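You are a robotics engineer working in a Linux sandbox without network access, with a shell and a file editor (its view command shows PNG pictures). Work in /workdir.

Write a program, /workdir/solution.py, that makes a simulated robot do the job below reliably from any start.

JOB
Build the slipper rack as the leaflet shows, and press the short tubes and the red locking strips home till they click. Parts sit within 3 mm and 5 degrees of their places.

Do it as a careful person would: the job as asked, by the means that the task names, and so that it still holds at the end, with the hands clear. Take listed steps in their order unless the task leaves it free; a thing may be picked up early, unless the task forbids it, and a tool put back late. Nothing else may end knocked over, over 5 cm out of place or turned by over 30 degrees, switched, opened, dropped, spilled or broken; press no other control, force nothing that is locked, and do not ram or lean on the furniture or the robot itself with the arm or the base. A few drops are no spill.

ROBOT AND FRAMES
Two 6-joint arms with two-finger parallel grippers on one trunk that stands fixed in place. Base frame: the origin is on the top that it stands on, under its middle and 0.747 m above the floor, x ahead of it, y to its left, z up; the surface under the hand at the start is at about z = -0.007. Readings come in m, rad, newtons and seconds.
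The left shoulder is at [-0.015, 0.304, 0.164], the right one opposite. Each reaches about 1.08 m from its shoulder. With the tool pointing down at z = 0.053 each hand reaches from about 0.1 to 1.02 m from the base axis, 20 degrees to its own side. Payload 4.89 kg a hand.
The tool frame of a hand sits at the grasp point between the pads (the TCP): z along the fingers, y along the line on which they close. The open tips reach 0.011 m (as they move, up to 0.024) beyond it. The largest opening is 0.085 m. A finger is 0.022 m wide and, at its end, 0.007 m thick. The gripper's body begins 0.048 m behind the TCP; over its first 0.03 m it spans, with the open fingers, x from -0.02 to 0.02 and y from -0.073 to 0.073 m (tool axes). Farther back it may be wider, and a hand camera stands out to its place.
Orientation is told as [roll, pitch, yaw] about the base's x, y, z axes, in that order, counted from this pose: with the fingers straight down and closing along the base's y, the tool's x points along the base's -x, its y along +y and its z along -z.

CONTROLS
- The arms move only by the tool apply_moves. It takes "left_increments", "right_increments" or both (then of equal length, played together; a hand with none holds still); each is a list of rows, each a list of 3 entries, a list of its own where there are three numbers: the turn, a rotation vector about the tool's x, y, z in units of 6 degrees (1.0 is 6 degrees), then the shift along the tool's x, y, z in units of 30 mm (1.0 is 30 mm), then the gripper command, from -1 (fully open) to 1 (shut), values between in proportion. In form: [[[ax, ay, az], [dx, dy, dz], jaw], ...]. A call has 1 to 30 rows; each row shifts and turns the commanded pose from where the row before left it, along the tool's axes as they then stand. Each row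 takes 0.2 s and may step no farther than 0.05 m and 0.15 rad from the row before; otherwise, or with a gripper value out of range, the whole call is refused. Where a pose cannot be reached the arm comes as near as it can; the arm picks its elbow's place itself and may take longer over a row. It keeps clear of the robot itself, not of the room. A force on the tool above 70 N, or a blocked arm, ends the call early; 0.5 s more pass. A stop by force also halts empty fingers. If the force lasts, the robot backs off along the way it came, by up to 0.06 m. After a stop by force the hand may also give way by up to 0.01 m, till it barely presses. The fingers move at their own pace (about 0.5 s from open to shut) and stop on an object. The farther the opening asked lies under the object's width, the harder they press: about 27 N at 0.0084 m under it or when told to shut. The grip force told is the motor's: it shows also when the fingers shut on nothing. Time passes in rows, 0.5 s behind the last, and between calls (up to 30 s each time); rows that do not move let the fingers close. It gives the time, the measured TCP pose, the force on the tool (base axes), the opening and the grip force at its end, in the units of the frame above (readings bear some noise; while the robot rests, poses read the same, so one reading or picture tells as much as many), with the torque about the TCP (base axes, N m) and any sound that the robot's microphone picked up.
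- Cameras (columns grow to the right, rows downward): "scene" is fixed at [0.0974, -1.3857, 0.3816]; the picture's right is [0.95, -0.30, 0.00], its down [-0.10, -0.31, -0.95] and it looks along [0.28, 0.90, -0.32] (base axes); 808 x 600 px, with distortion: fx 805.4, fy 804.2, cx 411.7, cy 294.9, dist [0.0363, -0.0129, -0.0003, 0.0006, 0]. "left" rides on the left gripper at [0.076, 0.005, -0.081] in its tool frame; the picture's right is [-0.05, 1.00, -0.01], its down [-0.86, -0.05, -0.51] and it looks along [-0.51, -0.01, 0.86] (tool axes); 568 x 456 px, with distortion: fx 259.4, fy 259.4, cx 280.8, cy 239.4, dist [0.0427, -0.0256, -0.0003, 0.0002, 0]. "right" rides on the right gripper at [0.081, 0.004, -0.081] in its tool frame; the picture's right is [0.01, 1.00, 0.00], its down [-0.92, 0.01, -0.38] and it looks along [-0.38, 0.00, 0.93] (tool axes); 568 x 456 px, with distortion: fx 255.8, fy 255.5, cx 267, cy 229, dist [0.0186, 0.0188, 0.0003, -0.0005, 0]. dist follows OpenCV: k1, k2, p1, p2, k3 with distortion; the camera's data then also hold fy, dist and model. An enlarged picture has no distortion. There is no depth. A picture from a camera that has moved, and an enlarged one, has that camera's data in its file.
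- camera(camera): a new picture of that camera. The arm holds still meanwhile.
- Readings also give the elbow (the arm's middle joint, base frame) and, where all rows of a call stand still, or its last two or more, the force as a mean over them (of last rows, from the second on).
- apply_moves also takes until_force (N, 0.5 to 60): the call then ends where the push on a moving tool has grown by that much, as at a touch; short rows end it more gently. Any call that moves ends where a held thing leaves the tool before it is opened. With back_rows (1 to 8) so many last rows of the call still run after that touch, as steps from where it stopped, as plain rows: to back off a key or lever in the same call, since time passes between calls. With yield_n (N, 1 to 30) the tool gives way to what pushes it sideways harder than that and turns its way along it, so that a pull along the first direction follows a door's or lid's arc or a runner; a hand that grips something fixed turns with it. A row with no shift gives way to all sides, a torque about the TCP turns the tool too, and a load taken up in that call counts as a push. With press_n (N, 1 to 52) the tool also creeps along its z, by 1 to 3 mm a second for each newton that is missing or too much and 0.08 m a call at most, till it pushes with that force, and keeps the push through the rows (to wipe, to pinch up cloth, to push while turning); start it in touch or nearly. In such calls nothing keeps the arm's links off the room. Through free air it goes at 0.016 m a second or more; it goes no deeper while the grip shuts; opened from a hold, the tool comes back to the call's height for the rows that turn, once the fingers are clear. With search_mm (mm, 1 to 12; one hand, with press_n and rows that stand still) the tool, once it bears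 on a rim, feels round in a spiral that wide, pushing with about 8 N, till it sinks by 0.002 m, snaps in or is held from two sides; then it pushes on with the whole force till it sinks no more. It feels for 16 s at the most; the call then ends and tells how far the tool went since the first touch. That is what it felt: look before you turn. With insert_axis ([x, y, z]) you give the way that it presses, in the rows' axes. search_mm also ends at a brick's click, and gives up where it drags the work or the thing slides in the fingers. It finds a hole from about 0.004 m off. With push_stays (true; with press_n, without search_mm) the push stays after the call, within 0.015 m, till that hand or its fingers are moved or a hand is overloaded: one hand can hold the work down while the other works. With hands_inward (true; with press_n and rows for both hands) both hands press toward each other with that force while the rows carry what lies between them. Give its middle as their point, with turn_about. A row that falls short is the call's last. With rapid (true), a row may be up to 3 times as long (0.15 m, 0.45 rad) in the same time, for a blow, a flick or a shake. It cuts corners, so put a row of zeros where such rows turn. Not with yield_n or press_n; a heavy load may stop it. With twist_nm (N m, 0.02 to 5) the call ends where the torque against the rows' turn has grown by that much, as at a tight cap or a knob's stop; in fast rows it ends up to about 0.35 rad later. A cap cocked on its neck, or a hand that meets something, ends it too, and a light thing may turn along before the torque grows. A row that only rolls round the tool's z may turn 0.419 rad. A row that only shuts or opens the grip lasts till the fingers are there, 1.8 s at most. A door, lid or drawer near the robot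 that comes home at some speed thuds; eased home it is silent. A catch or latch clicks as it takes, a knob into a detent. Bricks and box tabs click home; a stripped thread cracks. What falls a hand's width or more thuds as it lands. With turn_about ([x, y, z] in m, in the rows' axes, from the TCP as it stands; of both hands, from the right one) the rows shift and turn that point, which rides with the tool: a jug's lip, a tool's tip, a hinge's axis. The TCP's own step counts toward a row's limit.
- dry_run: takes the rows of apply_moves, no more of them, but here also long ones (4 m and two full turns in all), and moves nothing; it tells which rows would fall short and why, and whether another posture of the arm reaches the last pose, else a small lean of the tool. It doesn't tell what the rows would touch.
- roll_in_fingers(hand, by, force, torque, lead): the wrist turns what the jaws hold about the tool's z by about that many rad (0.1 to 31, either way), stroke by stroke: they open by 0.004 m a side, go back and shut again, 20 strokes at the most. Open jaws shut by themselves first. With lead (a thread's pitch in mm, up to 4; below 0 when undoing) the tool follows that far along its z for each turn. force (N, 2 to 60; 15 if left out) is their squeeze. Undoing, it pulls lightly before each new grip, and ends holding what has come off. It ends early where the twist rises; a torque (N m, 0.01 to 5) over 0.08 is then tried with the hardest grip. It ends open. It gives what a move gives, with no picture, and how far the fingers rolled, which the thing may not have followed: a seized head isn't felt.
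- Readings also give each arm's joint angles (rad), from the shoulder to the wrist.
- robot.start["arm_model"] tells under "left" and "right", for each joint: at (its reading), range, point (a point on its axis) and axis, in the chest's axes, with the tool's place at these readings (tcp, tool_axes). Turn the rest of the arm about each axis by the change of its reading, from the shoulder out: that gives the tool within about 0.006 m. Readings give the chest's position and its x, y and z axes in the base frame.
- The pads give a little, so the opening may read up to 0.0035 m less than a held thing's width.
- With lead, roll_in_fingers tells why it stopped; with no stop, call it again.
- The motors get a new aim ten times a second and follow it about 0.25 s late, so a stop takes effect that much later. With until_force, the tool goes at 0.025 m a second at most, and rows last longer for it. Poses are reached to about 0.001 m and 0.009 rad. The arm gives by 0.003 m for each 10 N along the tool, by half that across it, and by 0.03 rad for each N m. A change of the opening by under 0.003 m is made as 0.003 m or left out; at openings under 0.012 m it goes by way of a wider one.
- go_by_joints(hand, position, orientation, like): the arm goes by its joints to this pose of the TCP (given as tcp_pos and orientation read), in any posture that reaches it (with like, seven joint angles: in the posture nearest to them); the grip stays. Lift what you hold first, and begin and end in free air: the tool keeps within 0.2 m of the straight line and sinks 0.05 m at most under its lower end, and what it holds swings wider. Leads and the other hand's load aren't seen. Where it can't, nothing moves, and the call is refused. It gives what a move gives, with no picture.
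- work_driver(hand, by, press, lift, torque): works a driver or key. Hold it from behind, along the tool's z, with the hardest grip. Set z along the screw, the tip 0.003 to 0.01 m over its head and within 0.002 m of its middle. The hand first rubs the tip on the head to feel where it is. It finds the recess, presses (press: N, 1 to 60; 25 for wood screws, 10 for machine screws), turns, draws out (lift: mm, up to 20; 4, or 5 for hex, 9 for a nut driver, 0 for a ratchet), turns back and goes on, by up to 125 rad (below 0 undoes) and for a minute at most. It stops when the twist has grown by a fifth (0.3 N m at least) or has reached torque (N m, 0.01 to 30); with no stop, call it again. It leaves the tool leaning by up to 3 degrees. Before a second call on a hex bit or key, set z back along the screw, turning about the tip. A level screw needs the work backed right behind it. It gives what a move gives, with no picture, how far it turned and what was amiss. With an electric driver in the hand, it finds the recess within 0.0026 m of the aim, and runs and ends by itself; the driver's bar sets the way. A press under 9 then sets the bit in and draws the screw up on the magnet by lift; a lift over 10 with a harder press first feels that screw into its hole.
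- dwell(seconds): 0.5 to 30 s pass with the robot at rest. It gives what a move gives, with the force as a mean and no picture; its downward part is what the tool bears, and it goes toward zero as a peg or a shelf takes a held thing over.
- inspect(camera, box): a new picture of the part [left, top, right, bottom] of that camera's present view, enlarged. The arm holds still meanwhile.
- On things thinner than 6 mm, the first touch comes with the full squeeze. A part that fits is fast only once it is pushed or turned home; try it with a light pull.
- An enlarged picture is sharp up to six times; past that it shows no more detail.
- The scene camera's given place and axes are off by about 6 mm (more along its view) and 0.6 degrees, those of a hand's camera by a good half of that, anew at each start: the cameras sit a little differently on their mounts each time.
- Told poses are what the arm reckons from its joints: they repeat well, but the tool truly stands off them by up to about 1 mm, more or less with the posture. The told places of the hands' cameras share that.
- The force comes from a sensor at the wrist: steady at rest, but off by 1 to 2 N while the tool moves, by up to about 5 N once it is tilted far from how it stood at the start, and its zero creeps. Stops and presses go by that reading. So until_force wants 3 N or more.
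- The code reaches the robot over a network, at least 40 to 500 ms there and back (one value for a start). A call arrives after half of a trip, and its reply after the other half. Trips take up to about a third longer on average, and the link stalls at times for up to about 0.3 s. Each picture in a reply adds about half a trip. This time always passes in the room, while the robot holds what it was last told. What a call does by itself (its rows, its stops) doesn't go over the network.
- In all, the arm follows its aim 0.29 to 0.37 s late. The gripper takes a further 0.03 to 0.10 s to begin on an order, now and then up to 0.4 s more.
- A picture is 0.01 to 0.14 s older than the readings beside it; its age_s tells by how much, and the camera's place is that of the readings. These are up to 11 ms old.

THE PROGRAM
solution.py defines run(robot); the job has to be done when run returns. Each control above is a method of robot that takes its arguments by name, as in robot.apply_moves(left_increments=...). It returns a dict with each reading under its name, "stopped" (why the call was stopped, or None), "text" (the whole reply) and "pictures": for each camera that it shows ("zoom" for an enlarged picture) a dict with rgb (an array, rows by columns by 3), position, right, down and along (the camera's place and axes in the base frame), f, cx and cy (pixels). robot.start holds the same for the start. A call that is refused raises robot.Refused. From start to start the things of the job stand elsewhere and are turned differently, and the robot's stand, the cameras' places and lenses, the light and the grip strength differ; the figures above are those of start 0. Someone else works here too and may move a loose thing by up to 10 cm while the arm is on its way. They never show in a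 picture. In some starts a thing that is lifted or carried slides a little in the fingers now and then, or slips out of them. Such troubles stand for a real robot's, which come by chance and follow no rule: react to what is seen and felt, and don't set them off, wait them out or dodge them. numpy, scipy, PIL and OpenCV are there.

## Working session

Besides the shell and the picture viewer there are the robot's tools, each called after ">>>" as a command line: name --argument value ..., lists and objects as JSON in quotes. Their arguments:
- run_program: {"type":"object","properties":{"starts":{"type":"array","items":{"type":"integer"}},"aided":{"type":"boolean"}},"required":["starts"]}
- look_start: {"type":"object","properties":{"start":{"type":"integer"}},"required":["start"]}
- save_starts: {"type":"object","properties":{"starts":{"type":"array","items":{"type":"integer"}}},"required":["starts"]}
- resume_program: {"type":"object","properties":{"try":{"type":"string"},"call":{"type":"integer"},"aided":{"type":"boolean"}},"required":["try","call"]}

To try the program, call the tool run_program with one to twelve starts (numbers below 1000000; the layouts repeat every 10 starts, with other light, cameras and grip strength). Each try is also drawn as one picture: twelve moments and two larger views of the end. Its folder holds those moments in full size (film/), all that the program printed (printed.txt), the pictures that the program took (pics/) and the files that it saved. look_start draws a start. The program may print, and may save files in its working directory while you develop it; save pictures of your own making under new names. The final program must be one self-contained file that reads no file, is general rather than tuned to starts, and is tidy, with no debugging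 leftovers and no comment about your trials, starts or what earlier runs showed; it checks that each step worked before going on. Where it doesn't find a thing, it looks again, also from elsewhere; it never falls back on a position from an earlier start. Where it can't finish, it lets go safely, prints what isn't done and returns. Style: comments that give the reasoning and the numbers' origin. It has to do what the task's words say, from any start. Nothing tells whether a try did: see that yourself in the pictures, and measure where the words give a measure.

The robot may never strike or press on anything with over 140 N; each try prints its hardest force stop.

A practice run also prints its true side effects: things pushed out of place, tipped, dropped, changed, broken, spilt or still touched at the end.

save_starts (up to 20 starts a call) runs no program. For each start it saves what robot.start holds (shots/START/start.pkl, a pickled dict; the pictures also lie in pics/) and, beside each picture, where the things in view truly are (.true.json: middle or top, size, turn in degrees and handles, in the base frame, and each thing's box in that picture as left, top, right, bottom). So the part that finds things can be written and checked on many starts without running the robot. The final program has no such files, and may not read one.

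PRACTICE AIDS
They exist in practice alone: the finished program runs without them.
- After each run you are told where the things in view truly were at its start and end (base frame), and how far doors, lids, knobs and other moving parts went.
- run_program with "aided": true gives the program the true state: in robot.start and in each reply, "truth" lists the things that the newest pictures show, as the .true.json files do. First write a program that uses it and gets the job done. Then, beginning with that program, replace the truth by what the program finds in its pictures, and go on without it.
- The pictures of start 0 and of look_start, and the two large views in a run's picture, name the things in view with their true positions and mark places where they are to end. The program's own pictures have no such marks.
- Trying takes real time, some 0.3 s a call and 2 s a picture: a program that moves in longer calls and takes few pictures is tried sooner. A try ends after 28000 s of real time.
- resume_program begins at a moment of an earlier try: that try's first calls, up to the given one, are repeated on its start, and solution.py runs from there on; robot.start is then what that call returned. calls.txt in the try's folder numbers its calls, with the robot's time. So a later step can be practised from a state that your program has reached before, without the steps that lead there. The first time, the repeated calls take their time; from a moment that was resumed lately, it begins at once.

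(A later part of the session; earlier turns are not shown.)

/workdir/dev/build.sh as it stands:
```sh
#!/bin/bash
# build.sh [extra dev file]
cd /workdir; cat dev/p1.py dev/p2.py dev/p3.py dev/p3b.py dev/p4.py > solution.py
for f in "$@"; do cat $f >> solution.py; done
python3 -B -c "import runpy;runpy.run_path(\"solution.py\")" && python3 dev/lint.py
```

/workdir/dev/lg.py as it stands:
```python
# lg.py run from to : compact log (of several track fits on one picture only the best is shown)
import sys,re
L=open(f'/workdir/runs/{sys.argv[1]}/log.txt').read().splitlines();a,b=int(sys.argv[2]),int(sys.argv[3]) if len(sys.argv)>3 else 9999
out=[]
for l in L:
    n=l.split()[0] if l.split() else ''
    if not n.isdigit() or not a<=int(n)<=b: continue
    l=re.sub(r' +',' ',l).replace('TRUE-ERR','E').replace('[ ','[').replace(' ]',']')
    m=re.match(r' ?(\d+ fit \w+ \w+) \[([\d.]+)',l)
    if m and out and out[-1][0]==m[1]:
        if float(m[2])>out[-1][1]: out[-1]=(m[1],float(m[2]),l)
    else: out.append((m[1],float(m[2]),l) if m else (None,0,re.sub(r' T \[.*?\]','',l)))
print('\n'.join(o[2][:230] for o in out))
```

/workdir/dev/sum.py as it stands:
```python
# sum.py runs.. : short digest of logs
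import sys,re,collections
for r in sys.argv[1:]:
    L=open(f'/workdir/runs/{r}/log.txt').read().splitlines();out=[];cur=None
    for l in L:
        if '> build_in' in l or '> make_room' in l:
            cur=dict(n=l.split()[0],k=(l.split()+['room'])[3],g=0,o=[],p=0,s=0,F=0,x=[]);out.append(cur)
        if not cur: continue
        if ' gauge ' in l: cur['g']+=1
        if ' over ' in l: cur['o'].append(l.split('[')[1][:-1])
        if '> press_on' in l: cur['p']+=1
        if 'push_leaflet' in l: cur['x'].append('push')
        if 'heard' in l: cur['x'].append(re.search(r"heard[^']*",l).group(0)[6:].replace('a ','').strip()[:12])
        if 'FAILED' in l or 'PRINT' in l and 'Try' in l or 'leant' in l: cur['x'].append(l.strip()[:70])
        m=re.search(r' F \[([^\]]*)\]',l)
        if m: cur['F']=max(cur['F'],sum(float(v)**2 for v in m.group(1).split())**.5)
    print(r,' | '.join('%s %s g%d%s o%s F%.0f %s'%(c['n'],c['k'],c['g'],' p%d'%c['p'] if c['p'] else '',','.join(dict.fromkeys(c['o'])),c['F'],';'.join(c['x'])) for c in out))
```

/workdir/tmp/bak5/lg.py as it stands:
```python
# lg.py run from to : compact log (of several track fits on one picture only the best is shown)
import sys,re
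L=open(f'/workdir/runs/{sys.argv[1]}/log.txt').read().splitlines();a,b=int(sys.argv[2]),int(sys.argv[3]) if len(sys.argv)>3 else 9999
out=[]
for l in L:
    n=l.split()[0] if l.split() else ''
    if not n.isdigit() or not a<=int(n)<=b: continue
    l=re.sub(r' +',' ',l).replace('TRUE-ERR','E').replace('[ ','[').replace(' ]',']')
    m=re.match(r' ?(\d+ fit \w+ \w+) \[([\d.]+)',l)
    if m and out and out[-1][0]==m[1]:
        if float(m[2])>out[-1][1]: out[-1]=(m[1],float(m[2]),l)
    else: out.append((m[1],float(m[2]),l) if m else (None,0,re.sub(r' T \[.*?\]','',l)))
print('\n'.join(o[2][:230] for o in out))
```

>>> run_program --starts '[100,101,102,103,104,105,106,107,108,109]'

```text
start 100: the program ran to its end; ended at 729 s after 390 calls; force stops 0; side effects: none; picture: runs/028_start100/film.png
truly, at the start (base frame, m): slipper rack base middle [0.36, -0.397, 0.015], turned -81.0 degrees; side bar middle [0.371, -0.662, 0.015], turned -87.0 degrees; side bar middle [0.362, -0.718, 0.015], turned -85.0 degrees; long tube middle [0.325, -0.005, 0.012], turned -169.0 degrees; long tube middle [0.333, -0.048, 0.012], turned -169.0 degrees; long tube middle [0.342, -0.094, 0.012], turned -169.0 degrees; long tube middle [0.351, -0.138, 0.012], turned -169.0 degrees; long tube middle [0.359, -0.183, 0.012], turned -169.0 degrees; short tube middle [0.266, -0.617, 0.074], turned -124.0 degrees; short tube middle [0.315, -0.613, 0.074], turned 39.0 degrees; short tube middle [0.365, -0.609, 0.074], turned 168.0 degrees; short tube middle [0.414, -0.605, 0.074], turned -121.0 degrees; locking strip middle [0.441, -0.759, 0.0], turned -80.0 degrees; locking strip middle [0.448, -0.845, 0.0], turned -89.0 degrees; tube rest middle [0.342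, -0.093, 0.003], turned -79.0 degrees; brown mailer left lid wing middle [0.27, -0.969, -0.005], turned to 0.0 degrees (shut 90.0, open 0.0)
truly, at the end (base frame, m): slipper rack base middle [0.373, -0.393, 0.015], turned -83.0 degrees; side bar middle [0.355, -0.245, 0.162], turned -83.0 degrees; side bar middle [0.392, -0.541, 0.162], turned 97.0 degrees; long tube middle [0.3, -0.402, 0.169], turned 97.0 degrees; long tube middle [0.336, -0.399, 0.169], turned -83.0 degrees; long tube middle [0.373, -0.393, 0.169], turned -83.0 degrees; long tube middle [0.41, -0.389, 0.169], turned 97.0 degrees; long tube middle [0.446, -0.385, 0.17], turned 97.0 degrees; short tube middle [0.494, -0.528, 0.084], turned -117.0 degrees; short tube middle [0.253, -0.258, 0.084], turned 13.0 degrees; short tube middle [0.29, -0.554, 0.084], turned 83.0 degrees; locking strip middle [0.392, -0.541, 0.184], turned -83.0 degrees; locking strip middle [0.355, -0.245, 0.184], turned -83.0 degrees; kitchen roll middle [0.596, 0.199, 0.108], turned -18.0 degrees; tube rest middle [0.342, -0.094, 0.003], turned -79.0 degrees; leaflet middle [0.588, 0.516, 0.126], turned -86.0 degrees
truly, parts that move: brown mailer left lid wing turns from 90 (shut) to 0 (open) degrees: 0 at the start, 0 to 0 on the way, 0 at the end; brown mailer left back ear turns from 90 (shut) to 0 (open) degrees: 0 at the start, 0 to 0 on the way, 0 at the end; brown mailer tuck flap turns from 90 (shut) to 0 (open) degrees: -0 at the start, -0 to -0 on the way, -0 at the end; brown mailer lid turns from 90 (shut) to 0 (open) degrees: -0 at the start, -0 to -0 on the way, -0 at the end
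Trying again: a part slipped out of the fingers.
Trying again: a strip didn't go in.
The rack is built.

start 101: the program ran to its end; ended at 734 s after 363 calls; force stops 0; side effects: none; picture: runs/028_start101/film.png
truly, at the start (base frame, m): slipper rack base middle [0.367, -0.314, 0.012], turned -96.0 degrees; side bar middle [0.242, -0.589, 0.012], turned -89.0 degrees; side bar middle [0.356, -0.631, 0.012], turned -74.0 degrees; long tube middle [0.323, 0.059, 0.01], turned -168.0 degrees; long tube middle [0.331, 0.018, 0.01], turned -168.0 degrees; long tube middle [0.34, -0.023, 0.01], turned -168.0 degrees; long tube middle [0.349, -0.064, 0.01], turned -168.0 degrees; long tube middle [0.358, -0.105, 0.01], turned -168.0 degrees; short tube middle [0.26, -0.513, 0.067], turned -106.0 degrees; short tube middle [0.306, -0.511, 0.067], turned 148.0 degrees; short tube middle [0.352, -0.509, 0.067], turned 58.0 degrees; locking strip middle [0.38, -0.689, -0.002], turned -83.0 degrees; locking strip middle [0.316, -0.784, -0.002], turned -69.0 degrees; brown mailer left wall top middle [0.217, -0.926, -0.007], turned to 0.0 degrees (shut 90.0, open 0.0); brown mailer left inner wall middle [0.224, -0.892, -0.007], turned to 0.0 degrees (shut 90.0, open 0.0); brown mailer left outer wall middle [0.21, -0.96, -0.007], turned to 0.0 degrees (shut 90.0, open 0.0)
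truly, at the end (base frame, m): slipper rack base middle [0.395, -0.306, 0.012], turned -87.0 degrees; side bar middle [0.402, -0.444, 0.148], turned 93.0 degrees; side bar middle [0.389, -0.169, 0.148], turned -87.0 degrees; long tube middle [0.328, -0.308, 0.155], turned -87.0 degrees; long tube middle [0.362, -0.308, 0.155], turned 93.0 degrees; long tube middle [0.395, -0.306, 0.155], turned 93.0 degrees; long tube middle [0.43, -0.306, 0.155], turned -87.0 degrees; long tube middle [0.463, -0.303, 0.155], turned 93.0 degrees; short tube middle [0.484, -0.164, 0.076], turned -26.0 degrees; short tube middle [0.497, -0.439, 0.076], turned 97.0 degrees; short tube middle [0.294, -0.173, 0.076], turned 36.0 degrees; short tube middle [0.307, -0.448, 0.076], turned -99.0 degrees; locking strip middle [0.389, -0.169, 0.168], turned -87.0 degrees; locking strip middle [0.402, -0.444, 0.168], turned -87.0 degrees; leaflet middle [0.63, -0.293, 0.125], turned -91.0 degrees; tube rest middle [0.341, -0.026, 0.001], turned -77.0 degrees
truly, parts that move: brown mailer left wall top turns from 90 (shut) to 0 (open) degrees: 0 at the start, 0 to 0 on the way, 0 at the end; brown mailer left inner wall turns from 90 (shut) to 0 (open) degrees: 0 at the start, 0 to 0 on the way, 0 at the end; brown mailer left outer wall turns from 90 (shut) to 0 (open) degrees: 0 at the start, 0 to 0 on the way, 0 at the end; brown mailer left back ear turns from 90 (shut) to 0 (open) degrees: 0 at the start, 0 to 0 on the way, 0 at the end; brown mailer back wall turns from 90 (shut) to 0 (open) degrees: -0 at the start, -0 to -0 on the way, -0 at the end; brown mailer left lid wing turns from 90 (shut) to 0 (open) degrees: 0 at the start, 0 to 0 on the way, 0 at the end; brown mailer left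 front ear turns from 90 (shut) to 0 (open) degrees: -0 at the start, -0 to -0 on the way, -0 at the end; brown mailer lid turns from 90 (shut) to 0 (open) degrees: -0 at the start, -0 to -0 on the way, -0 at the end
Trying again: a strip was not where it had been.
Trying again: a part slipped out of the fingers.
The rack is built.

start 102: the program ran to its end; ended at 613 s after 320 calls; force stops 0; side effects: none; picture: runs/028_start102/film.png
truly, at the start (base frame, m): slipper rack base middle [0.267, -0.418, 0.013], turned -91.0 degrees; side bar middle [0.163, -0.712, 0.013], turned -88.0 degrees; side bar middle [0.208, -0.758, 0.013], turned -88.0 degrees; long tube middle [0.449, -0.08, 0.011], turned 158.0 degrees; long tube middle [0.433, -0.119, 0.011], turned 158.0 degrees; long tube middle [0.417, -0.158, 0.011], turned 158.0 degrees; long tube middle [0.401, -0.197, 0.011], turned 158.0 degrees; long tube middle [0.385, -0.235, 0.011], turned 158.0 degrees; short tube middle [0.179, -0.633, 0.068], turned -136.0 degrees; short tube middle [0.225, -0.634, 0.068], turned 174.0 degrees; short tube middle [0.271, -0.636, 0.068], turned -141.0 degrees; short tube middle [0.317, -0.637, 0.068], turned 144.0 degrees; locking strip middle [0.13, -0.831, -0.001], turned -112.0 degrees; locking strip middle [0.226, -0.921, -0.001], turned -112.0 degrees; washing-up liquid middle [0.394, -0.872, 0.106], turned -123.0 degrees; shoe cleaner spray middle [0.621, 0.013, 0.106], turned 6.0 degrees
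truly, at the end (base frame, m): slipper rack base middle [0.367, -0.435, 0.013], turned -100.0 degrees; side bar middle [0.391, -0.299, 0.15], turned -100.0 degrees; side bar middle [0.342, -0.571, 0.15], turned 80.0 degrees; long tube middle [0.3, -0.423, 0.157], turned -100.0 degrees; long tube middle [0.334, -0.429, 0.157], turned -100.0 degrees; long tube middle [0.367, -0.436, 0.157], turned 80.0 degrees; long tube middle [0.4, -0.441, 0.157], turned 80.0 degrees; long tube middle [0.434, -0.447, 0.157], turned -100.0 degrees; short tube middle [0.485, -0.315, 0.078], turned -167.0 degrees; short tube middle [0.436, -0.588, 0.078], turned 52.0 degrees; short tube middle [0.298, -0.282, 0.078], turned 52.0 degrees; short tube middle [0.249, -0.554, 0.078], turned -22.0 degrees; locking strip middle [0.391, -0.299, 0.17], turned 80.0 degrees; locking strip middle [0.342, -0.571, 0.17], turned 80.0 degrees; tube rest middle [0.415, -0.161, 0.002], turned -113.0 degrees; leaflet middle [0.661, 0.421, 0.126], turned -96.0 degrees
truly, parts that move: brown mailer left inner wall turns from 90 (shut) to 0 (open) degrees: 0 at the start, 0 to 0 on the way, 0 at the end; brown mailer left lid wing turns from 90 (shut) to 0 (open) degrees: 0 at the start, 0 to 0 on the way, 0 at the end
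Trying again: a bar was not where it had been.
The rack is built.

start 103: the program ran to its end; ended at 615 s after 291 calls; force stops 0; side effects: none; picture: runs/028_start103/film.png
truly, at the start (base frame, m): slipper rack base middle [0.306, -0.391, 0.009], turned -88.0 degrees; side bar middle [0.226, -0.663, 0.009], turned -87.0 degrees; side bar middle [0.185, -0.715, 0.009], turned -92.0 degrees; long tube middle [0.339, -0.037, 0.007], turned 170.0 degrees; long tube middle [0.332, -0.076, 0.007], turned 170.0 degrees; long tube middle [0.325, -0.117, 0.007], turned 170.0 degrees; long tube middle [0.318, -0.155, 0.007], turned 170.0 degrees; long tube middle [0.311, -0.195, 0.007], turned 170.0 degrees; short tube middle [0.18, -0.585, 0.062], turned 115.0 degrees; short tube middle [0.224, -0.586, 0.062], turned -63.0 degrees; short tube middle [0.269, -0.586, 0.062], turned -133.0 degrees; short tube middle [0.313, -0.587, 0.062], turned -160.0 degrees; locking strip middle [0.196, -0.764, -0.004], turned -95.0 degrees; locking strip middle [0.14, -0.813, -0.004], turned -108.0 degrees; kitchen roll middle [0.619, -0.13, 0.105], turned -115.0 degrees; brown mailer tuck flap middle [0.328, -1.026, -0.008], turned to -0.0 degrees (shut 90.0, open 0.0)
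truly, at the end (base frame, m): slipper rack base middle [0.365, -0.39, 0.009], turned -90.0 degrees; side bar middle [0.365, -0.257, 0.14], turned -90.0 degrees; side bar middle [0.365, -0.523, 0.14], turned 90.0 degrees; long tube middle [0.3, -0.389, 0.147], turned -90.0 degrees; long tube middle [0.332, -0.389, 0.147], turned -90.0 degrees; long tube middle [0.365, -0.389, 0.147], turned -90.0 degrees; long tube middle [0.398, -0.389, 0.147], turned 90.0 degrees; long tube middle [0.43, -0.389, 0.147], turned -90.0 degrees; short tube middle [0.456, -0.257, 0.071], turned -86.0 degrees; short tube middle [0.457, -0.522, 0.071], turned -175.0 degrees; short tube middle [0.273, -0.257, 0.071], turned 71.0 degrees; short tube middle [0.274, -0.523, 0.071], turned 43.0 degrees; locking strip middle [0.365, -0.257, 0.16], turned 90.0 degrees; locking strip middle [0.365, -0.523, 0.16], turned -90.0 degrees; kitchen roll middle [0.619, -0.13, 0.105], turned -115.0 degrees; tube rest middle [0.325, -0.116, -0.001], turned -100.0 degrees
truly, parts that move: brown mailer tuck flap turns from 90 (shut) to 0 (open) degrees: -0 at the start, -0 to -0 on the way, -0 at the end; brown mailer left lid wing turns from 90 (shut) to 0 (open) degrees: 0 at the start, 0 to 0 on the way, 0 at the end; brown mailer lid turns from 90 (shut) to 0 (open) degrees: -0 at the start, -0 to -0 on the way, -0 at the end; brown mailer left back ear turns from 90 (shut) to 0 (open) degrees: 0 at the start, 0 to 0 on the way, 0 at the end
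The rack is built.

start 104: the program ran to its end; ended at 578 s after 276 calls; force stops 0; side effects: none; picture: runs/028_start104/film.png
truly, at the start (base frame, m): slipper rack base middle [0.293, -0.43, 0.01], turned -85.0 degrees; side bar middle [0.245, -0.705, 0.011], turned -88.0 degrees; side bar middle [0.247, -0.75, 0.011], turned -90.0 degrees; long tube middle [0.386, -0.051, 0.008], turned 178.0 degrees; long tube middle [0.385, -0.091, 0.008], turned 178.0 degrees; long tube middle [0.384, -0.134, 0.008], turned 178.0 degrees; long tube middle [0.383, -0.173, 0.008], turned 178.0 degrees; long tube middle [0.382, -0.213, 0.008], turned 178.0 degrees; short tube middle [0.219, -0.648, 0.064], turned 130.0 degrees; short tube middle [0.264, -0.646, 0.064], turned 6.0 degrees; short tube middle [0.308, -0.644, 0.064], turned -36.0 degrees; short tube middle [0.353, -0.642, 0.064], turned -161.0 degrees; locking strip middle [0.287, -0.812, -0.003], turned -92.0 degrees; locking strip middle [0.286, -0.946, -0.003], turned -114.0 degrees; kitchen roll middle [0.565, 0.12, 0.106], turned 177.0 degrees; shoe cleaner spray middle [0.559, -0.994, 0.104], turned -71.0 degrees
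truly, at the end (base frame, m): slipper rack base middle [0.367, -0.431, 0.01], turned -93.0 degrees; side bar middle [0.375, -0.297, 0.142], turned -93.0 degrees; side bar middle [0.359, -0.564, 0.142], turned 87.0 degrees; long tube middle [0.302, -0.426, 0.149], turned 87.0 degrees; long tube middle [0.334, -0.428, 0.149], turned 87.0 degrees; long tube middle [0.367, -0.431, 0.149], turned -93.0 degrees; long tube middle [0.4, -0.432, 0.149], turned -93.0 degrees; long tube middle [0.433, -0.434, 0.149], turned 86.0 degrees; short tube middle [0.467, -0.303, 0.073], turned -33.0 degrees; short tube middle [0.451, -0.569, 0.073], turned -112.0 degrees; short tube middle [0.283, -0.292, 0.073], turned 161.0 degrees; short tube middle [0.267, -0.558, 0.073], turned 36.0 degrees; locking strip middle [0.359, -0.564, 0.162], turned 87.0 degrees; locking strip middle [0.375, -0.297, 0.162], turned -93.0 degrees; kitchen roll middle [0.565, 0.12, 0.106], turned 177.0 degrees; tube rest middle [0.383, -0.136, 0.0], turned -92.0 degrees
truly, parts that move: brown mailer left lid wing turns from 90 (shut) to 0 (open) degrees: 0 at the start, 0 to 0 on the way, 0 at the end
The rack is built.

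start 105: the program ran to its end; ended at 629 s after 315 calls; force stops 0; side effects: none; picture: runs/028_start105/film.png
truly, at the start (base frame, m): slipper rack base middle [0.281, -0.409, 0.01], turned -94.0 degrees; side bar middle [0.269, -0.696, 0.011], turned -95.0 degrees; side bar middle [0.259, -0.752, 0.011], turned -92.0 degrees; long tube middle [0.423, -0.061, 0.008], turned -169.0 degrees; long tube middle [0.43, -0.1, 0.008], turned -169.0 degrees; long tube middle [0.438, -0.139, 0.008], turned -169.0 degrees; long tube middle [0.446, -0.177, 0.008], turned -169.0 degrees; long tube middle [0.453, -0.216, 0.008], turned -169.0 degrees; short tube middle [0.21, -0.631, 0.062], turned 15.0 degrees; short tube middle [0.254, -0.632, 0.062], turned 161.0 degrees; short tube middle [0.297, -0.633, 0.062], turned 117.0 degrees; short tube middle [0.34, -0.633, 0.062], turned -53.0 degrees; locking strip middle [0.295, -0.811, -0.003], turned -97.0 degrees; locking strip middle [0.199, -0.864, -0.003], turned -100.0 degrees; washing-up liquid middle [0.519, -0.903, 0.104], turned 42.0 degrees; brown mailer left lid wing middle [0.296, -1.059, -0.007], turned to 0.0 degrees (shut 90.0, open 0.0)
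truly, at the end (base frame, m): slipper rack base middle [0.361, -0.413, 0.01], turned -93.0 degrees; side bar middle [0.369, -0.284, 0.138], turned -93.0 degrees; side bar middle [0.354, -0.542, 0.138], turned 87.0 degrees; long tube middle [0.298, -0.409, 0.145], turned -94.0 degrees; long tube middle [0.329, -0.41, 0.145], turned 87.0 degrees; long tube middle [0.361, -0.413, 0.145], turned 86.0 degrees; long tube middle [0.393, -0.415, 0.145], turned -93.0 degrees; long tube middle [0.425, -0.417, 0.145], turned -93.0 degrees; short tube middle [0.458, -0.289, 0.071], turned 12.0 degrees; short tube middle [0.443, -0.548, 0.071], turned -156.0 degrees; short tube middle [0.28, -0.279, 0.071], turned -43.0 degrees; short tube middle [0.265, -0.537, 0.071], turned 147.0 degrees; locking strip middle [0.354, -0.542, 0.157], turned -93.0 degrees; locking strip middle [0.369, -0.284, 0.157], turned 87.0 degrees; tube rest middle [0.438, -0.141, 0.0], turned -79.0 degrees; leaflet middle [0.637, 0.462, 0.124], turned -92.0 degrees
truly, parts that move: brown mailer left lid wing turns from 90 (shut) to 0 (open) degrees: 0 at the start, 0 to 0 on the way, 0 at the end; brown mailer left inner wall turns from 90 (shut) to 0 (open) degrees: 0 at the start, 0 to 0 on the way, 0 at the end; brown mailer left back ear turns from 90 (shut) to 0 (open) degrees: 0 at the start, 0 to 0 on the way, 0 at the end
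The rack is built.

start 106: the program ran to its end; ended at 787 s after 512 calls; force stops 0; side effects: none; picture: runs/028_start106/film.png
truly, at the start (base frame, m): slipper rack base middle [0.307, -0.337, 0.015], turned -96.0 degrees; side bar middle [0.324, -0.601, 0.015], turned -91.0 degrees; side bar middle [0.283, -0.653, 0.015], turned -89.0 degrees; long tube middle [0.382, 0.03, 0.012], turned 169.0 degrees; long tube middle [0.374, -0.01, 0.012], turned 169.0 degrees; long tube middle [0.366, -0.052, 0.012], turned 169.0 degrees; long tube middle [0.359, -0.09, 0.012], turned 169.0 degrees; long tube middle [0.351, -0.13, 0.012], turned 169.0 degrees; short tube middle [0.213, -0.535, 0.068], turned -134.0 degrees; short tube middle [0.257, -0.539, 0.068], turned 93.0 degrees; short tube middle [0.302, -0.543, 0.068], turned -131.0 degrees; short tube middle [0.346, -0.547, 0.068], turned -134.0 degrees; locking strip middle [0.273, -0.71, 0.001], turned -84.0 degrees; locking strip middle [0.23, -0.798, 0.001], turned -78.0 degrees; kitchen roll middle [0.351, -0.953, 0.11], turned 29.0 degrees; tube rest middle [0.366, -0.051, 0.004], turned -101.0 degrees
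truly, at the end (base frame, m): slipper rack base middle [0.377, -0.387, 0.015], turned -89.0 degrees; side bar middle [0.374, -0.253, 0.147], turned -89.0 degrees; side bar middle [0.38, -0.521, 0.147], turned 91.0 degrees; long tube middle [0.312, -0.392, 0.09], turned 92.0 degrees; long tube middle [0.344, -0.388, 0.153], turned 91.0 degrees; long tube middle [0.377, -0.388, 0.153], turned -89.0 degrees; long tube middle [0.409, -0.387, 0.153], turned 91.0 degrees; long tube middle [0.442, -0.386, 0.153], turned -89.0 degrees; short tube middle [0.466, -0.251, 0.077], turned -60.0 degrees; short tube middle [0.472, -0.518, 0.077], turned -58.0 degrees; short tube middle [0.282, -0.255, 0.077], turned 123.0 degrees; short tube middle [0.288, -0.523, 0.077], turned 75.0 degrees; locking strip middle [0.273, -0.71, 0.001], turned -84.0 degrees; locking strip middle [0.23, -0.798, 0.001], turned -78.0 degrees; leaflet middle [0.628, -0.431, 0.128], turned -97.0 degrees; kitchen roll middle [0.592, -0.815, 0.11], turned -106.0 degrees
truly, parts that move: brown mailer left lid wing turns from 90 (shut) to 0 (open) degrees: 0 at the start, 0 to 0 on the way, 0 at the end; brown mailer left back ear turns from 90 (shut) to 0 (open) degrees: 0 at the start, 0 to 0 on the way, 0 at the end; brown mailer tuck flap turns from 90 (shut) to 0 (open) degrees: -0 at the start, -0 to -0 on the way, -0 at the end
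Trying again: a part slipped out of the fingers.
Trying again: a part slipped out of the fingers.
Trying again: a tube doesn't lie in its place.
Trying again: no grasp of a base is within reach.
Trying again: a tube was not where it had been.
Trying again: no grasp of a tube is within reach.
Trying again: no grasp of a tube is within reach.
Trying again: no grasp of a tube is within reach.
Giving up: no grasp of a tube is within reach.
Not built in: tube, strip, strip.

start 107: the program ran to its end; ended at 545 s after 283 calls; force stops 0; side effects: none; picture: runs/028_start107/film.png
truly, at the start (base frame, m): slipper rack base middle [0.318, -0.366, 0.014], turned -76.0 degrees; side bar middle [0.363, -0.641, 0.014], turned -90.0 degrees; side bar middle [0.389, -0.689, 0.014], turned -88.0 degrees; long tube middle [0.245, 0.02, 0.012], turned -179.0 degrees; long tube middle [0.245, -0.019, 0.012], turned -179.0 degrees; long tube middle [0.246, -0.059, 0.012], turned -179.0 degrees; long tube middle [0.247, -0.097, 0.012], turned -179.0 degrees; long tube middle [0.248, -0.136, 0.012], turned -179.0 degrees; short tube middle [0.281, -0.587, 0.065], turned -9.0 degrees; short tube middle [0.324, -0.585, 0.065], turned 167.0 degrees; short tube middle [0.366, -0.583, 0.065], turned -26.0 degrees; short tube middle [0.409, -0.582, 0.065], turned 24.0 degrees; locking strip middle [0.314, -0.747, 0.001], turned -91.0 degrees; locking strip middle [0.35, -0.866, 0.001], turned -125.0 degrees; brown mailer left inner wall middle [0.235, -0.976, -0.003], turned to 0.0 degrees (shut 90.0, open 0.0); brown mailer left wall top middle [0.23, -1.01, -0.003], turned to 0.0 degrees (shut 90.0, open 0.0)
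truly, at the end (base frame, m): slipper rack base middle [0.356, -0.346, 0.014], turned -76.0 degrees; side bar middle [0.325, -0.222, 0.14], turned -76.0 degrees; side bar middle [0.387, -0.47, 0.14], turned 104.0 degrees; long tube middle [0.295, -0.361, 0.147], turned -76.0 degrees; long tube middle [0.326, -0.353, 0.147], turned 104.0 degrees; long tube middle [0.356, -0.345, 0.147], turned 104.0 degrees; long tube middle [0.387, -0.338, 0.147], turned 104.0 degrees; long tube middle [0.417, -0.33, 0.147], turned -76.0 degrees; short tube middle [0.411, -0.2, 0.073], turned -154.0 degrees; short tube middle [0.473, -0.449, 0.073], turned 21.0 degrees; short tube middle [0.24, -0.243, 0.073], turned -173.0 degrees; short tube middle [0.301, -0.491, 0.073], turned -123.0 degrees; locking strip middle [0.387, -0.47, 0.159], turned -76.0 degrees; locking strip middle [0.325, -0.222, 0.159], turned -76.0 degrees; tube rest middle [0.246, -0.059, 0.003], turned -89.0 degrees; peg middle [0.364, 0.272, 0.008], turned -86.0 degrees
truly, parts that move: brown mailer left inner wall turns from 90 (shut) to 0 (open) degrees: 0 at the start, 0 to 0 on the way, 0 at the end; brown mailer left wall top turns from 90 (shut) to 0 (open) degrees: 0 at the start, 0 to 0 on the way, 0 at the end; brown mailer left back ear turns from 90 (shut) to 0 (open) degrees: 0 at the start, 0 to 0 on the way, 0 at the end
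The rack is built.

start 108: the program ran to its end; ended at 657 s after 305 calls; force stops 0; side effects: none; picture: runs/028_start108/film.png
truly, at the start (base frame, m): slipper rack base middle [0.257, -0.381, 0.016], turned -95.0 degrees; side bar middle [0.199, -0.659, 0.016], turned -92.0 degrees; side bar middle [0.217, -0.714, 0.016], turned -95.0 degrees; long tube middle [0.382, -0.001, 0.014], turned 177.0 degrees; long tube middle [0.38, -0.043, 0.014], turned 177.0 degrees; long tube middle [0.378, -0.087, 0.014], turned 177.0 degrees; long tube middle [0.376, -0.131, 0.014], turned 177.0 degrees; long tube middle [0.374, -0.174, 0.014], turned 177.0 degrees; short tube middle [0.135, -0.588, 0.073], turned 70.0 degrees; short tube middle [0.182, -0.59, 0.073], turned -53.0 degrees; short tube middle [0.23, -0.593, 0.073], turned 42.0 degrees; short tube middle [0.278, -0.596, 0.073], turned -115.0 degrees; locking strip middle [0.12, -0.757, 0.001], turned -95.0 degrees; locking strip middle [0.192, -0.851, 0.001], turned -68.0 degrees; brown mailer left lid wing middle [0.286, -1.121, -0.003], turned to 0.0 degrees (shut 90.0, open 0.0); tube rest middle [0.378, -0.088, 0.005], turned -93.0 degrees
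truly, at the end (base frame, m): slipper rack base middle [0.375, -0.393, 0.016], turned -97.0 degrees; side bar middle [0.393, -0.251, 0.158], turned -97.0 degrees; side bar middle [0.357, -0.536, 0.158], turned 83.0 degrees; long tube middle [0.305, -0.385, 0.165], turned -97.0 degrees; long tube middle [0.34, -0.39, 0.165], turned -97.0 degrees; long tube middle [0.375, -0.394, 0.165], turned -97.0 degrees; long tube middle [0.41, -0.398, 0.165], turned 83.0 degrees; long tube middle [0.445, -0.402, 0.165], turned 83.0 degrees; short tube middle [0.491, -0.264, 0.083], turned 179.0 degrees; short tube middle [0.455, -0.548, 0.083], turned 123.0 degrees; short tube middle [0.295, -0.239, 0.083], turned -74.0 degrees; short tube middle [0.259, -0.523, 0.083], turned 84.0 degrees; locking strip middle [0.393, -0.251, 0.179], turned 83.0 degrees; locking strip middle [0.357, -0.536, 0.179], turned 83.0 degrees; tube rest middle [0.378, -0.09, 0.005], turned -92.0 degrees; leaflet middle [0.612, 0.487, 0.128], turned -94.0 degrees
truly, parts that move: brown mailer left lid wing turns from 90 (shut) to 0 (open) degrees: 0 at the start, 0 to 0 on the way, 0 at the end; brown mailer left back ear turns from 90 (shut) to 0 (open) degrees: 0 at the start, 0 to 0 on the way, 0 at the end; brown mailer left inner wall turns from 90 (shut) to 0 (open) degrees: 0 at the start, 0 to 0 on the way, 0 at the end; brown mailer left wall top turns from 90 (shut) to 0 (open) degrees: 0 at the start, 0 to 0 on the way, 0 at the end
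The rack is built.

start 109: the program ran to its end; ended at 556 s after 298 calls; force stops 0; side effects: none; picture: runs/028_start109/film.png
truly, at the start (base frame, m): slipper rack base middle [0.378, -0.308, 0.01], turned -90.0 degrees; side bar middle [0.337, -0.555, 0.01], turned -92.0 degrees; side bar middle [0.366, -0.616, 0.01], turned -77.0 degrees; long tube middle [0.254, 0.06, 0.008], turned 174.0 degrees; long tube middle [0.249, 0.021, 0.008], turned 174.0 degrees; long tube middle [0.245, -0.019, 0.008], turned 174.0 degrees; long tube middle [0.24, -0.058, 0.008], turned 174.0 degrees; long tube middle [0.236, -0.097, 0.008], turned 174.0 degrees; short tube middle [0.287, -0.487, 0.062], turned 0.0 degrees; short tube middle [0.33, -0.495, 0.062], turned -107.0 degrees; short tube middle [0.372, -0.503, 0.062], turned 29.0 degrees; short tube middle [0.415, -0.511, 0.062], turned 54.0 degrees; locking strip middle [0.319, -0.708, -0.003], turned -106.0 degrees; locking strip middle [0.316, -0.787, -0.003], turned -125.0 degrees; washing-up liquid middle [0.139, -0.843, 0.104], turned 137.0 degrees; brown mailer left wall top middle [0.241, -0.961, -0.007], turned to 0.0 degrees (shut 90.0, open 0.0)
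truly, at the end (base frame, m): slipper rack base middle [0.404, -0.293, 0.01], turned -90.0 degrees; side bar middle [0.403, -0.423, 0.138], turned 90.0 degrees; side bar middle [0.405, -0.163, 0.138], turned -90.0 degrees; long tube middle [0.341, -0.294, 0.145], turned 90.0 degrees; long tube middle [0.373, -0.292, 0.145], turned 90.0 degrees; long tube middle [0.404, -0.293, 0.145], turned 90.0 degrees; long tube middle [0.436, -0.293, 0.145], turned -90.0 degrees; long tube middle [0.468, -0.293, 0.145], turned -90.0 degrees; short tube middle [0.494, -0.164, 0.07], turned -102.0 degrees; short tube middle [0.493, -0.423, 0.07], turned 106.0 degrees; short tube middle [0.315, -0.163, 0.07], turned -76.0 degrees; short tube middle [0.314, -0.423, 0.07], turned 62.0 degrees; locking strip middle [0.405, -0.163, 0.157], turned 90.0 degrees; locking strip middle [0.403, -0.423, 0.157], turned -90.0 degrees; leaflet middle [0.621, -0.258, 0.124], turned -88.0 degrees; peg middle [0.365, 0.304, 0.004], turned -88.0 degrees
truly, parts that move: brown mailer left wall top turns from 90 (shut) to 0 (open) degrees: 0 at the start, 0 to 0 on the way, 0 at the end; brown mailer left back ear turns from 90 (shut) to 0 (open) degrees: 0 at the start, 0 to 0 on the way, 0 at the end; brown mailer left outer wall turns from 90 (shut) to 0 (open) degrees: 0 at the start, 0 to 0 on the way, 0 at the end; brown mailer left inner wall turns from 90 (shut) to 0 (open) degrees: 0 at the start, 0 to 0 on the way, 0 at the end; brown mailer left front ear turns from 90 (shut) to 0 (open) degrees: -0 at the start, -0 to -0 on the way, -0 at the end
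The rack is built.
```

```bash
cd /workdir; cp solution.py tmp/solution_028.py; dev/build.sh dev/x_log.py
```

```text
NO ATTR {'append', 'TOP', 'CELL'}
lines 1529 long []
```

View /workdir/runs/028_start106/film.png

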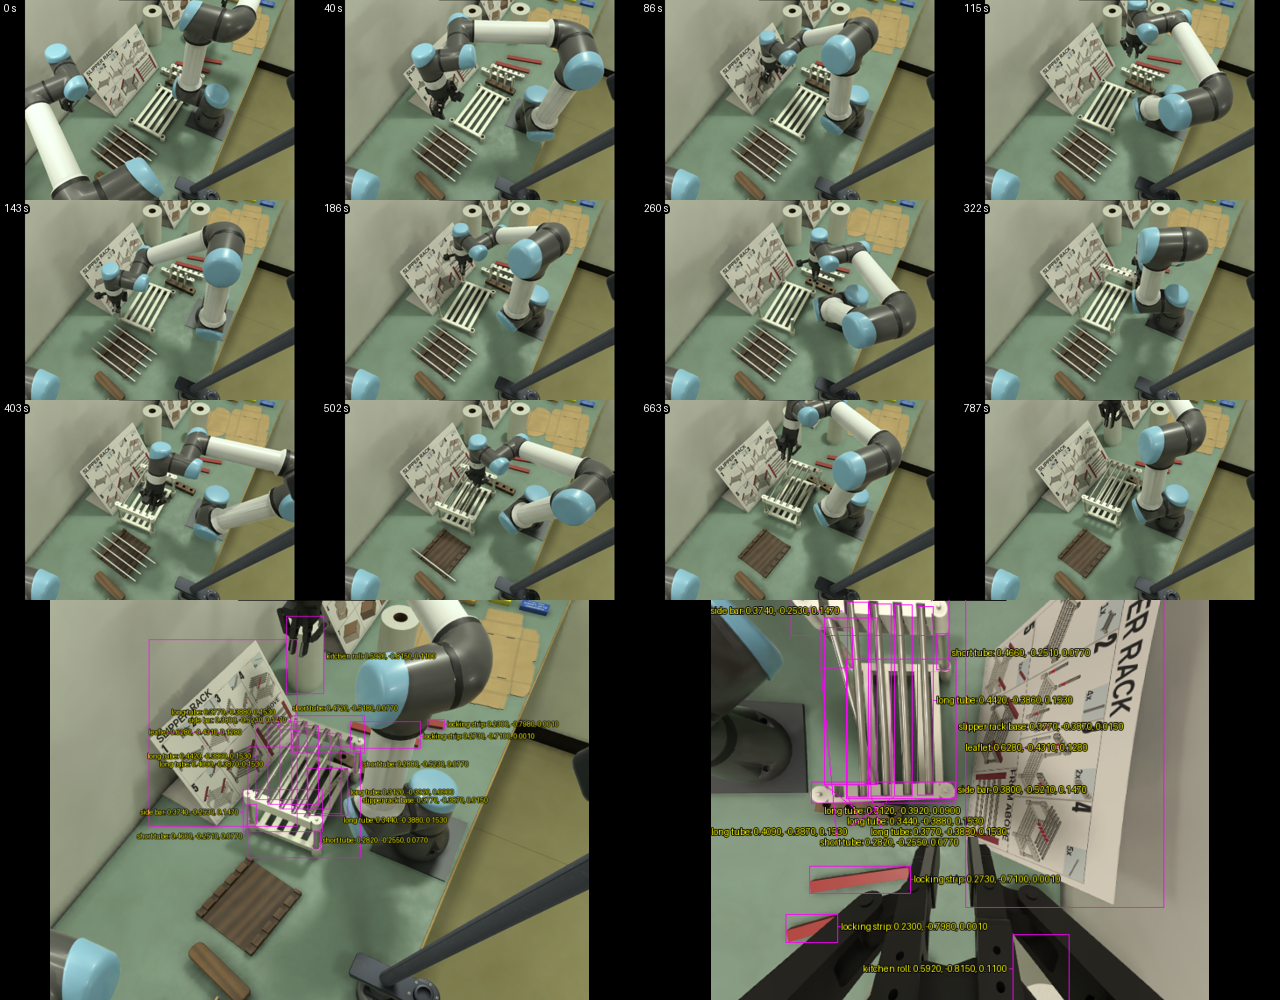

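>>> run_program --starts '[106,100]' --aided true

```text
start 106: the program ran to its end; ended at 777 s after 442 calls; force stops 0; side effects: none; picture: runs/029_start106/film.png
truly, at the start (base frame, m): slipper rack base middle [0.307, -0.337, 0.015], turned -96.0 degrees; side bar middle [0.324, -0.601, 0.015], turned -91.0 degrees; side bar middle [0.283, -0.653, 0.015], turned -89.0 degrees; long tube middle [0.382, 0.03, 0.012], turned 169.0 degrees; long tube middle [0.374, -0.01, 0.012], turned 169.0 degrees; long tube middle [0.366, -0.052, 0.012], turned 169.0 degrees; long tube middle [0.359, -0.09, 0.012], turned 169.0 degrees; long tube middle [0.351, -0.13, 0.012], turned 169.0 degrees; short tube middle [0.213, -0.535, 0.068], turned -134.0 degrees; short tube middle [0.257, -0.539, 0.068], turned 93.0 degrees; short tube middle [0.302, -0.543, 0.068], turned -131.0 degrees; short tube middle [0.346, -0.547, 0.068], turned -134.0 degrees; locking strip middle [0.273, -0.71, 0.001], turned -84.0 degrees; locking strip middle [0.23, -0.798, 0.001], turned -78.0 degrees; kitchen roll middle [0.351, -0.953, 0.11], turned 29.0 degrees; tube rest middle [0.366, -0.051, 0.004], turned -101.0 degrees
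truly, at the end (base frame, m): slipper rack base middle [0.384, -0.337, 0.015], turned -89.0 degrees; side bar middle [0.38, -0.204, 0.147], turned -89.0 degrees; side bar middle [0.387, -0.471, 0.147], turned 91.0 degrees; long tube middle [0.318, -0.34, 0.153], turned -89.0 degrees; long tube middle [0.35, -0.338, 0.153], turned -89.0 degrees; long tube middle [0.383, -0.338, 0.153], turned -89.0 degrees; long tube middle [0.417, -0.336, 0.153], turned -89.0 degrees; long tube middle [0.449, -0.336, 0.153], turned -89.0 degrees; short tube middle [0.472, -0.202, 0.077], turned -59.0 degrees; short tube middle [0.479, -0.469, 0.077], turned -58.0 degrees; short tube middle [0.288, -0.206, 0.077], turned 123.0 degrees; short tube middle [0.295, -0.473, 0.077], turned 78.0 degrees; locking strip middle [0.38, -0.204, 0.166], turned 91.0 degrees; locking strip middle [0.387, -0.471, 0.166], turned 91.0 degrees; tube rest middle [0.366, -0.053, 0.004], turned -101.0 degrees; peg middle [0.391, 0.307, 0.007], turned -91.0 degrees
truly, parts that move: brown mailer left lid wing turns from 90 (shut) to 0 (open) degrees: 0 at the start, 0 to 0 on the way, 0 at the end; brown mailer left back ear turns from 90 (shut) to 0 (open) degrees: 0 at the start, 0 to 0 on the way, 0 at the end; brown mailer tuck flap turns from 90 (shut) to 0 (open) degrees: -0 at the start, -0 to -0 on the way, -0 at the end; brown mailer left inner wall turns from 90 (shut) to 0 (open) degrees: 0 at the start, 0 to 0 on the way, 0 at the end; brown mailer left wall top turns from 90 (shut) to 0 (open) degrees: 0 at the start, 0 to 0 on the way, 0 at the end
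161 Trying again: a bar was not where it had been.
169 Trying again: a part slipped out of the fingers.
311 Trying again: a part slipped out of the fingers.
368 Trying again: a tube was not where it had been.
442 The rack is built.
442 calls 442 real 714s

start 100: the program ran to its end; ended at 496 s after 266 calls; force stops 0; side effects: none; picture: runs/029_start100/film.png
truly, at the start (base frame, m): slipper rack base middle [0.36, -0.397, 0.015], turned -81.0 degrees; side bar middle [0.371, -0.662, 0.015], turned -87.0 degrees; side bar middle [0.362, -0.718, 0.015], turned -85.0 degrees; long tube middle [0.325, -0.005, 0.012], turned -169.0 degrees; long tube middle [0.333, -0.048, 0.012], turned -169.0 degrees; long tube middle [0.342, -0.094, 0.012], turned -169.0 degrees; long tube middle [0.351, -0.138, 0.012], turned -169.0 degrees; long tube middle [0.359, -0.183, 0.012], turned -169.0 degrees; short tube middle [0.266, -0.617, 0.074], turned -124.0 degrees; short tube middle [0.315, -0.613, 0.074], turned 39.0 degrees; short tube middle [0.365, -0.609, 0.074], turned 168.0 degrees; short tube middle [0.414, -0.605, 0.074], turned -121.0 degrees; locking strip middle [0.441, -0.759, 0.0], turned -80.0 degrees; locking strip middle [0.448, -0.845, 0.0], turned -89.0 degrees; tube rest middle [0.342, -0.093, 0.003], turned -79.0 degrees; brown mailer left lid wing middle [0.27, -0.969, -0.005], turned to 0.0 degrees (shut 90.0, open 0.0)
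truly, at the end (base frame, m): slipper rack base middle [0.373, -0.392, 0.015], turned -83.0 degrees; side bar middle [0.355, -0.243, 0.162], turned -83.0 degrees; side bar middle [0.392, -0.54, 0.162], turned 97.0 degrees; long tube middle [0.322, -0.17, 0.013], turned 164.0 degrees; long tube middle [0.337, -0.397, 0.169], turned -83.0 degrees; long tube middle [0.373, -0.392, 0.169], turned -83.0 degrees; long tube middle [0.41, -0.388, 0.169], turned 97.0 degrees; long tube middle [0.447, -0.384, 0.169], turned 97.0 degrees; short tube middle [0.456, -0.231, 0.084], turned 59.0 degrees; short tube middle [0.252, -0.257, 0.084], turned 18.0 degrees; short tube middle [0.29, -0.552, 0.084], turned -119.0 degrees; locking strip middle [0.441, -0.759, 0.0], turned -80.0 degrees; locking strip middle [0.448, -0.845, 0.0], turned -89.0 degrees; kitchen roll middle [0.596, 0.199, 0.108], turned -18.0 degrees; leaflet middle [0.651, -0.39, 0.126], turned -85.0 degrees; peg middle [0.368, 0.255, 0.005], turned -86.0 degrees
truly, parts that move: brown mailer left lid wing turns from 90 (shut) to 0 (open) degrees: 0 at the start, 0 to 0 on the way, 0 at the end; brown mailer left back ear turns from 90 (shut) to 0 (open) degrees: 0 at the start, 0 to 0 on the way, 0 at the end
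241 Trying again: a part slipped out of the fingers.
265 Trying again: no grasp of a tube is within reach.
265 Trying again: no grasp of a tube is within reach.
265 Trying again: no grasp of a tube is within reach.
265 Trying again: no grasp of a tube is within reach.
265 Trying again: no grasp of a tube is within reach.
265 Trying again: no grasp of a tube is within reach.
265 Giving up: no grasp of a tube is within reach.
266 Not built in: tube, strip, strip.
266 calls 266 real 454s
```

```bash
cd /workdir; python3 dev/sum.py 029_start106 029_start100; python3 dev/lg.py 029_start100 232 266 | cut -c1-170 | grep -v "build_in\|no grasp"; echo; python3 dev/lg.py 029_start106 162 170 | cut -c1-150; python3 dev/lg.py 029_start106 304 375 | cut -c1-170; grep -h " gauge " runs/029_start10[06]/log.txt | awk '{gsub(/[\[\]]/,"");if(($6>2||$6<-2)||($8>2||$8<-2)||($10>20||$10<-20))print}'; cat runs/028_start106/printed.txt | head -20
```

```text
029_start106 30 room g0 o F6 push | 47 post g1 o1.0 F32 snap | 68 post g1 o1.5 F21 snap | 88 post g1 o1.8 F32 snap | 109 post g1 o1.7 F22 snap | 128 bar g0 o F2 161 PRINT Trying again: a bar was not where it had been. | 161 bar g0 o F1 169 PRINT Trying again: a part slipped out of the fingers. | 193 bar g1 o-0.4 F1  | 209 bar g1 o0.1 F2  | 225 tube g1 o0.4 F2  | 243 tube g1 o0.1 F2  | 261 tube g1 o-0.0 F2  | 280 tube g1 o-0.5 F2  | 300 tube g0 o F1 thud;311 PRINT Trying again: a part slipped out of the fingers. | 336 tube g0 o F1 368 PRINT Trying again: a tube was not where it had been. | 368 tube g1 o0.7 F2  | 386 strip g1 p1 o-0.2 F42 snap | 413 strip g1 p1 o-0.6 F54 snap
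029_start100 30 room g0 o F5  | 42 post g1 o0.9 F31 snap | 62 post g1 o0.6 F31 snap | 83 post g1 o1.4 F34 snap | 104 post g1 o1.4 F33 snap | 123 bar g1 o-0.0 F1  | 140 bar g2 o0.4 F4  | 159 tube g1 o-0.2 F2  | 178 tube g1 o0.1 F2  | 196 tube g1 o0.7 F3  | 213 tube g1 o-0.3 F2  | 231 tube g0 o F2 thud;241 PRINT Trying again: a part slipped out of the fingers. | 265 tube g0 o F0 265 PRINT Trying again: no grasp of a tube is within reach. | 265 tube g0 o F0 265 PRINT Trying again: no grasp of a tube is within reach. | 265 tube g0 o F0 265 PRINT Trying again: no grasp of a tube is within reach. | 265 tube g0 o F0 265 PRINT Trying again: no grasp of a tube is within reach. | 265 tube g0 o F0 265 PRINT Trying again: no grasp of a tube is within reach. | 265 tube g0 o F0 265 PRINT Trying again: no grasp of a tube is within reach. | 265 tube g0 o F0 
233 hold [-114.3 0.0 16.0] stance [[0.88, 0.4, 0.11, -0.0, 1.57, 0.68], [-0.0, 0.23, 0.26, -0.0, 1.57, 1.44]]
236 fit track rest [1.] [0.4 -1.4 -0.0 -0.0 0.0 6.7] E [1.9 -0.9 -0.2] 
237 mv [213.1 -28.9 27.6] F [0.3 -1.1 0.7] w [19.9] 
239 > set_in [-73.5 0.0 176.3]
241 mv [286.0 -163.0 277.8] F [0.7 -1.3 0.7] w [0.0] ['heard: thud'] row 18 : the held thing left the tool; the commanded pose is now the measured one
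241 PRINT Trying again: a part slipped out of the fingers.
253 fit track rest [0.93 0.94 0.98] [-1.2 1.5 -0.0 0.0 0.0 3.1] 
253 truly [('[322.0 -170.0 13.0]', 15)]
265 find tube True 1.40 [322.8 -170.0 13.8] | 0.72 [367.7 -316.1 44.8] | 0.65 [173.8 -126.7 37.9] | 0.64 [398.1 -321.4 53.1]
265 close 257 1.22 [0.73 0.61 0.67] [321.7 -170.0 13.2] E [-0.3 0.0 0.2] dz 43
265 locate tube None [-36.7 -160.0 0.7 20.1 85.6 -480.6] E [-0.3 0.0 0.2] dz 43
266 PRINT Not built in: tube, strip, strip.

163 hold [49.5 -0.0 33.4] stance [[-1.06, 0.36, 0.1, 0.07, 1.44, 2.07], [-0.6, 0.29, 0.24, -0.12, 1.66, -0.62]]
166 fit track bar [1.] [-0.1 0.4 0.0 -0.0 0.0 0.9] E [-0.3 -0.1 -0.6] 
167 mv [388.2 -666.8 28.7] F [0.9 0.5 0.6] w [34.8] 
169 mv [387.7 -666.1 72.8] F [0.8 0.6 -0.3] w [0.0] row 7 : the held thing left the tool; the commanded pose is now the measured one
169 PRINT Trying again: a part slipped out of the fingers.
306 fit track rest [0.69] [-0.8 -1.0 0.0 -0.0 -0.0 -1.7] E [-1.1 -0.9 -0.2] 
307 mv [432.3 17.5 27.4] F [0.1 0.5 0.6] w [18.7] 
309 > set_in [-66.0 0.0 158.2]
311 mv [433.9 10.1 270.5] F [0.1 1.1 -0.5] w [0.0] ['heard: thud'] row 9 : the held thing left the tool; the commanded pose is now the measured one
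311 PRINT Trying again: a part slipped out of the fingers.
324 fit track rest [0.94 0.92 0.76] [1.4 0.4 -0.0 0.0 -0.0 -0.6] E [0.3 0.2 -0.2] 
324 truly [('[384.0 54.0 11.0]', 49)]
336 find tube True 1.42 [384.0 54.3 11.7] | 0.79 [393.8 55.9 28.9] | 0.65 [502.3 -14.8 26.7] | 0.61 [451.4 -106.1 30.7]
336 close 328 1.35 [0.89 0.73 0.91] [383.6 54.8 10.3] E [-0.4 0.8 -0.7] dz 35
336 locate tube None [2.1 -27.8 -2.2 114.8 -20.1 2803.9] E [-0.4 0.8 -0.7] dz 35
336 > build_in tube [-66.0 0.0 158.2]
338 hold [-51.9 0.0 16.0] stance [[0.86, 0.56, 0.1, 0.01, 1.65, 1.39], [-0.43, 0.22, 0.25, -0.0, 1.57, -2.02]]
342 mv [337.5 81.2 23.5] F [0.1 0. 0.8] w [18.7] row 15 : F by as muc
356 fit track rest [1. 0.97 1.] [-0.0 0.0 -0.0 0.0 -0.0 0.6] E [0.3 0.2 -0.2] 
356 truly [('[384.0 54.0 11.0]', 49)]
368 find tube True 1.41 [384.0 54.2 11.7] | 0.88 [305.7 -48.9 2.9] | 0.68 [406.2 -114.9 13.8] | 0.67 [379.7 -95.1 15.9]
368 close 360 1.31 [0.78 0.65 0.86] [384.0 54.7 11.7] E [0.0 0.7 0.7] dz 35
368 locate tube None [0.6 0.1 1.4 0.2 9.7 -0.9] E [0.0 0.7 0.7] dz 35
368 PRINT Trying again: a tube was not where it had been.
368 > build_in tube [-66.0 0.0 158.2]
370 hold [-51.9 0.0 16.0] stance [[0.86, 0.56, 0.1, 0.01, 1.64, 1.39], [-0.43, 0.22, 0.25, -0.0, 1.57, -2.02]]
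374 mv [338.5 81.0 23.5] F [0.4 0.8 0.6] w [18.7] 
 55   gauge post True 0.95 0.2 -0.6 4.0 -0.0 2.0 -2.7 TRUE-ERR -0.7 0.9 0.8
 97   gauge post True 1. -3.2 -0.7 -0.4 -0.0 5.1 -1.2 TRUE-ERR -1.4 0.5 0.6
152   gauge bar True 0.91 0.9 -0.7 -5.0 0.4 -56.6 0.6 TRUE-ERR 0.9 0.3 0.9 tilt 3
208   gauge tube False 0.43 2.8 0.2 0.0 -0.0 0.0 -0.9 TRUE-ERR -0.8 4.0 8.0 dz 32
Trying again: a part slipped out of the fingers.
Trying again: a part slipped out of the fingers.
Trying again: a tube doesn't lie in its place.
Trying again: no grasp of a base is within reach.
Trying again: a tube was not where it had been.
Trying again: no grasp of a tube is within reach.
Trying again: no grasp of a tube is within reach.
Trying again: no grasp of a tube is within reach.
Giving up: no grasp of a tube is within reach.
Not built in: tube, strip, strip.
```

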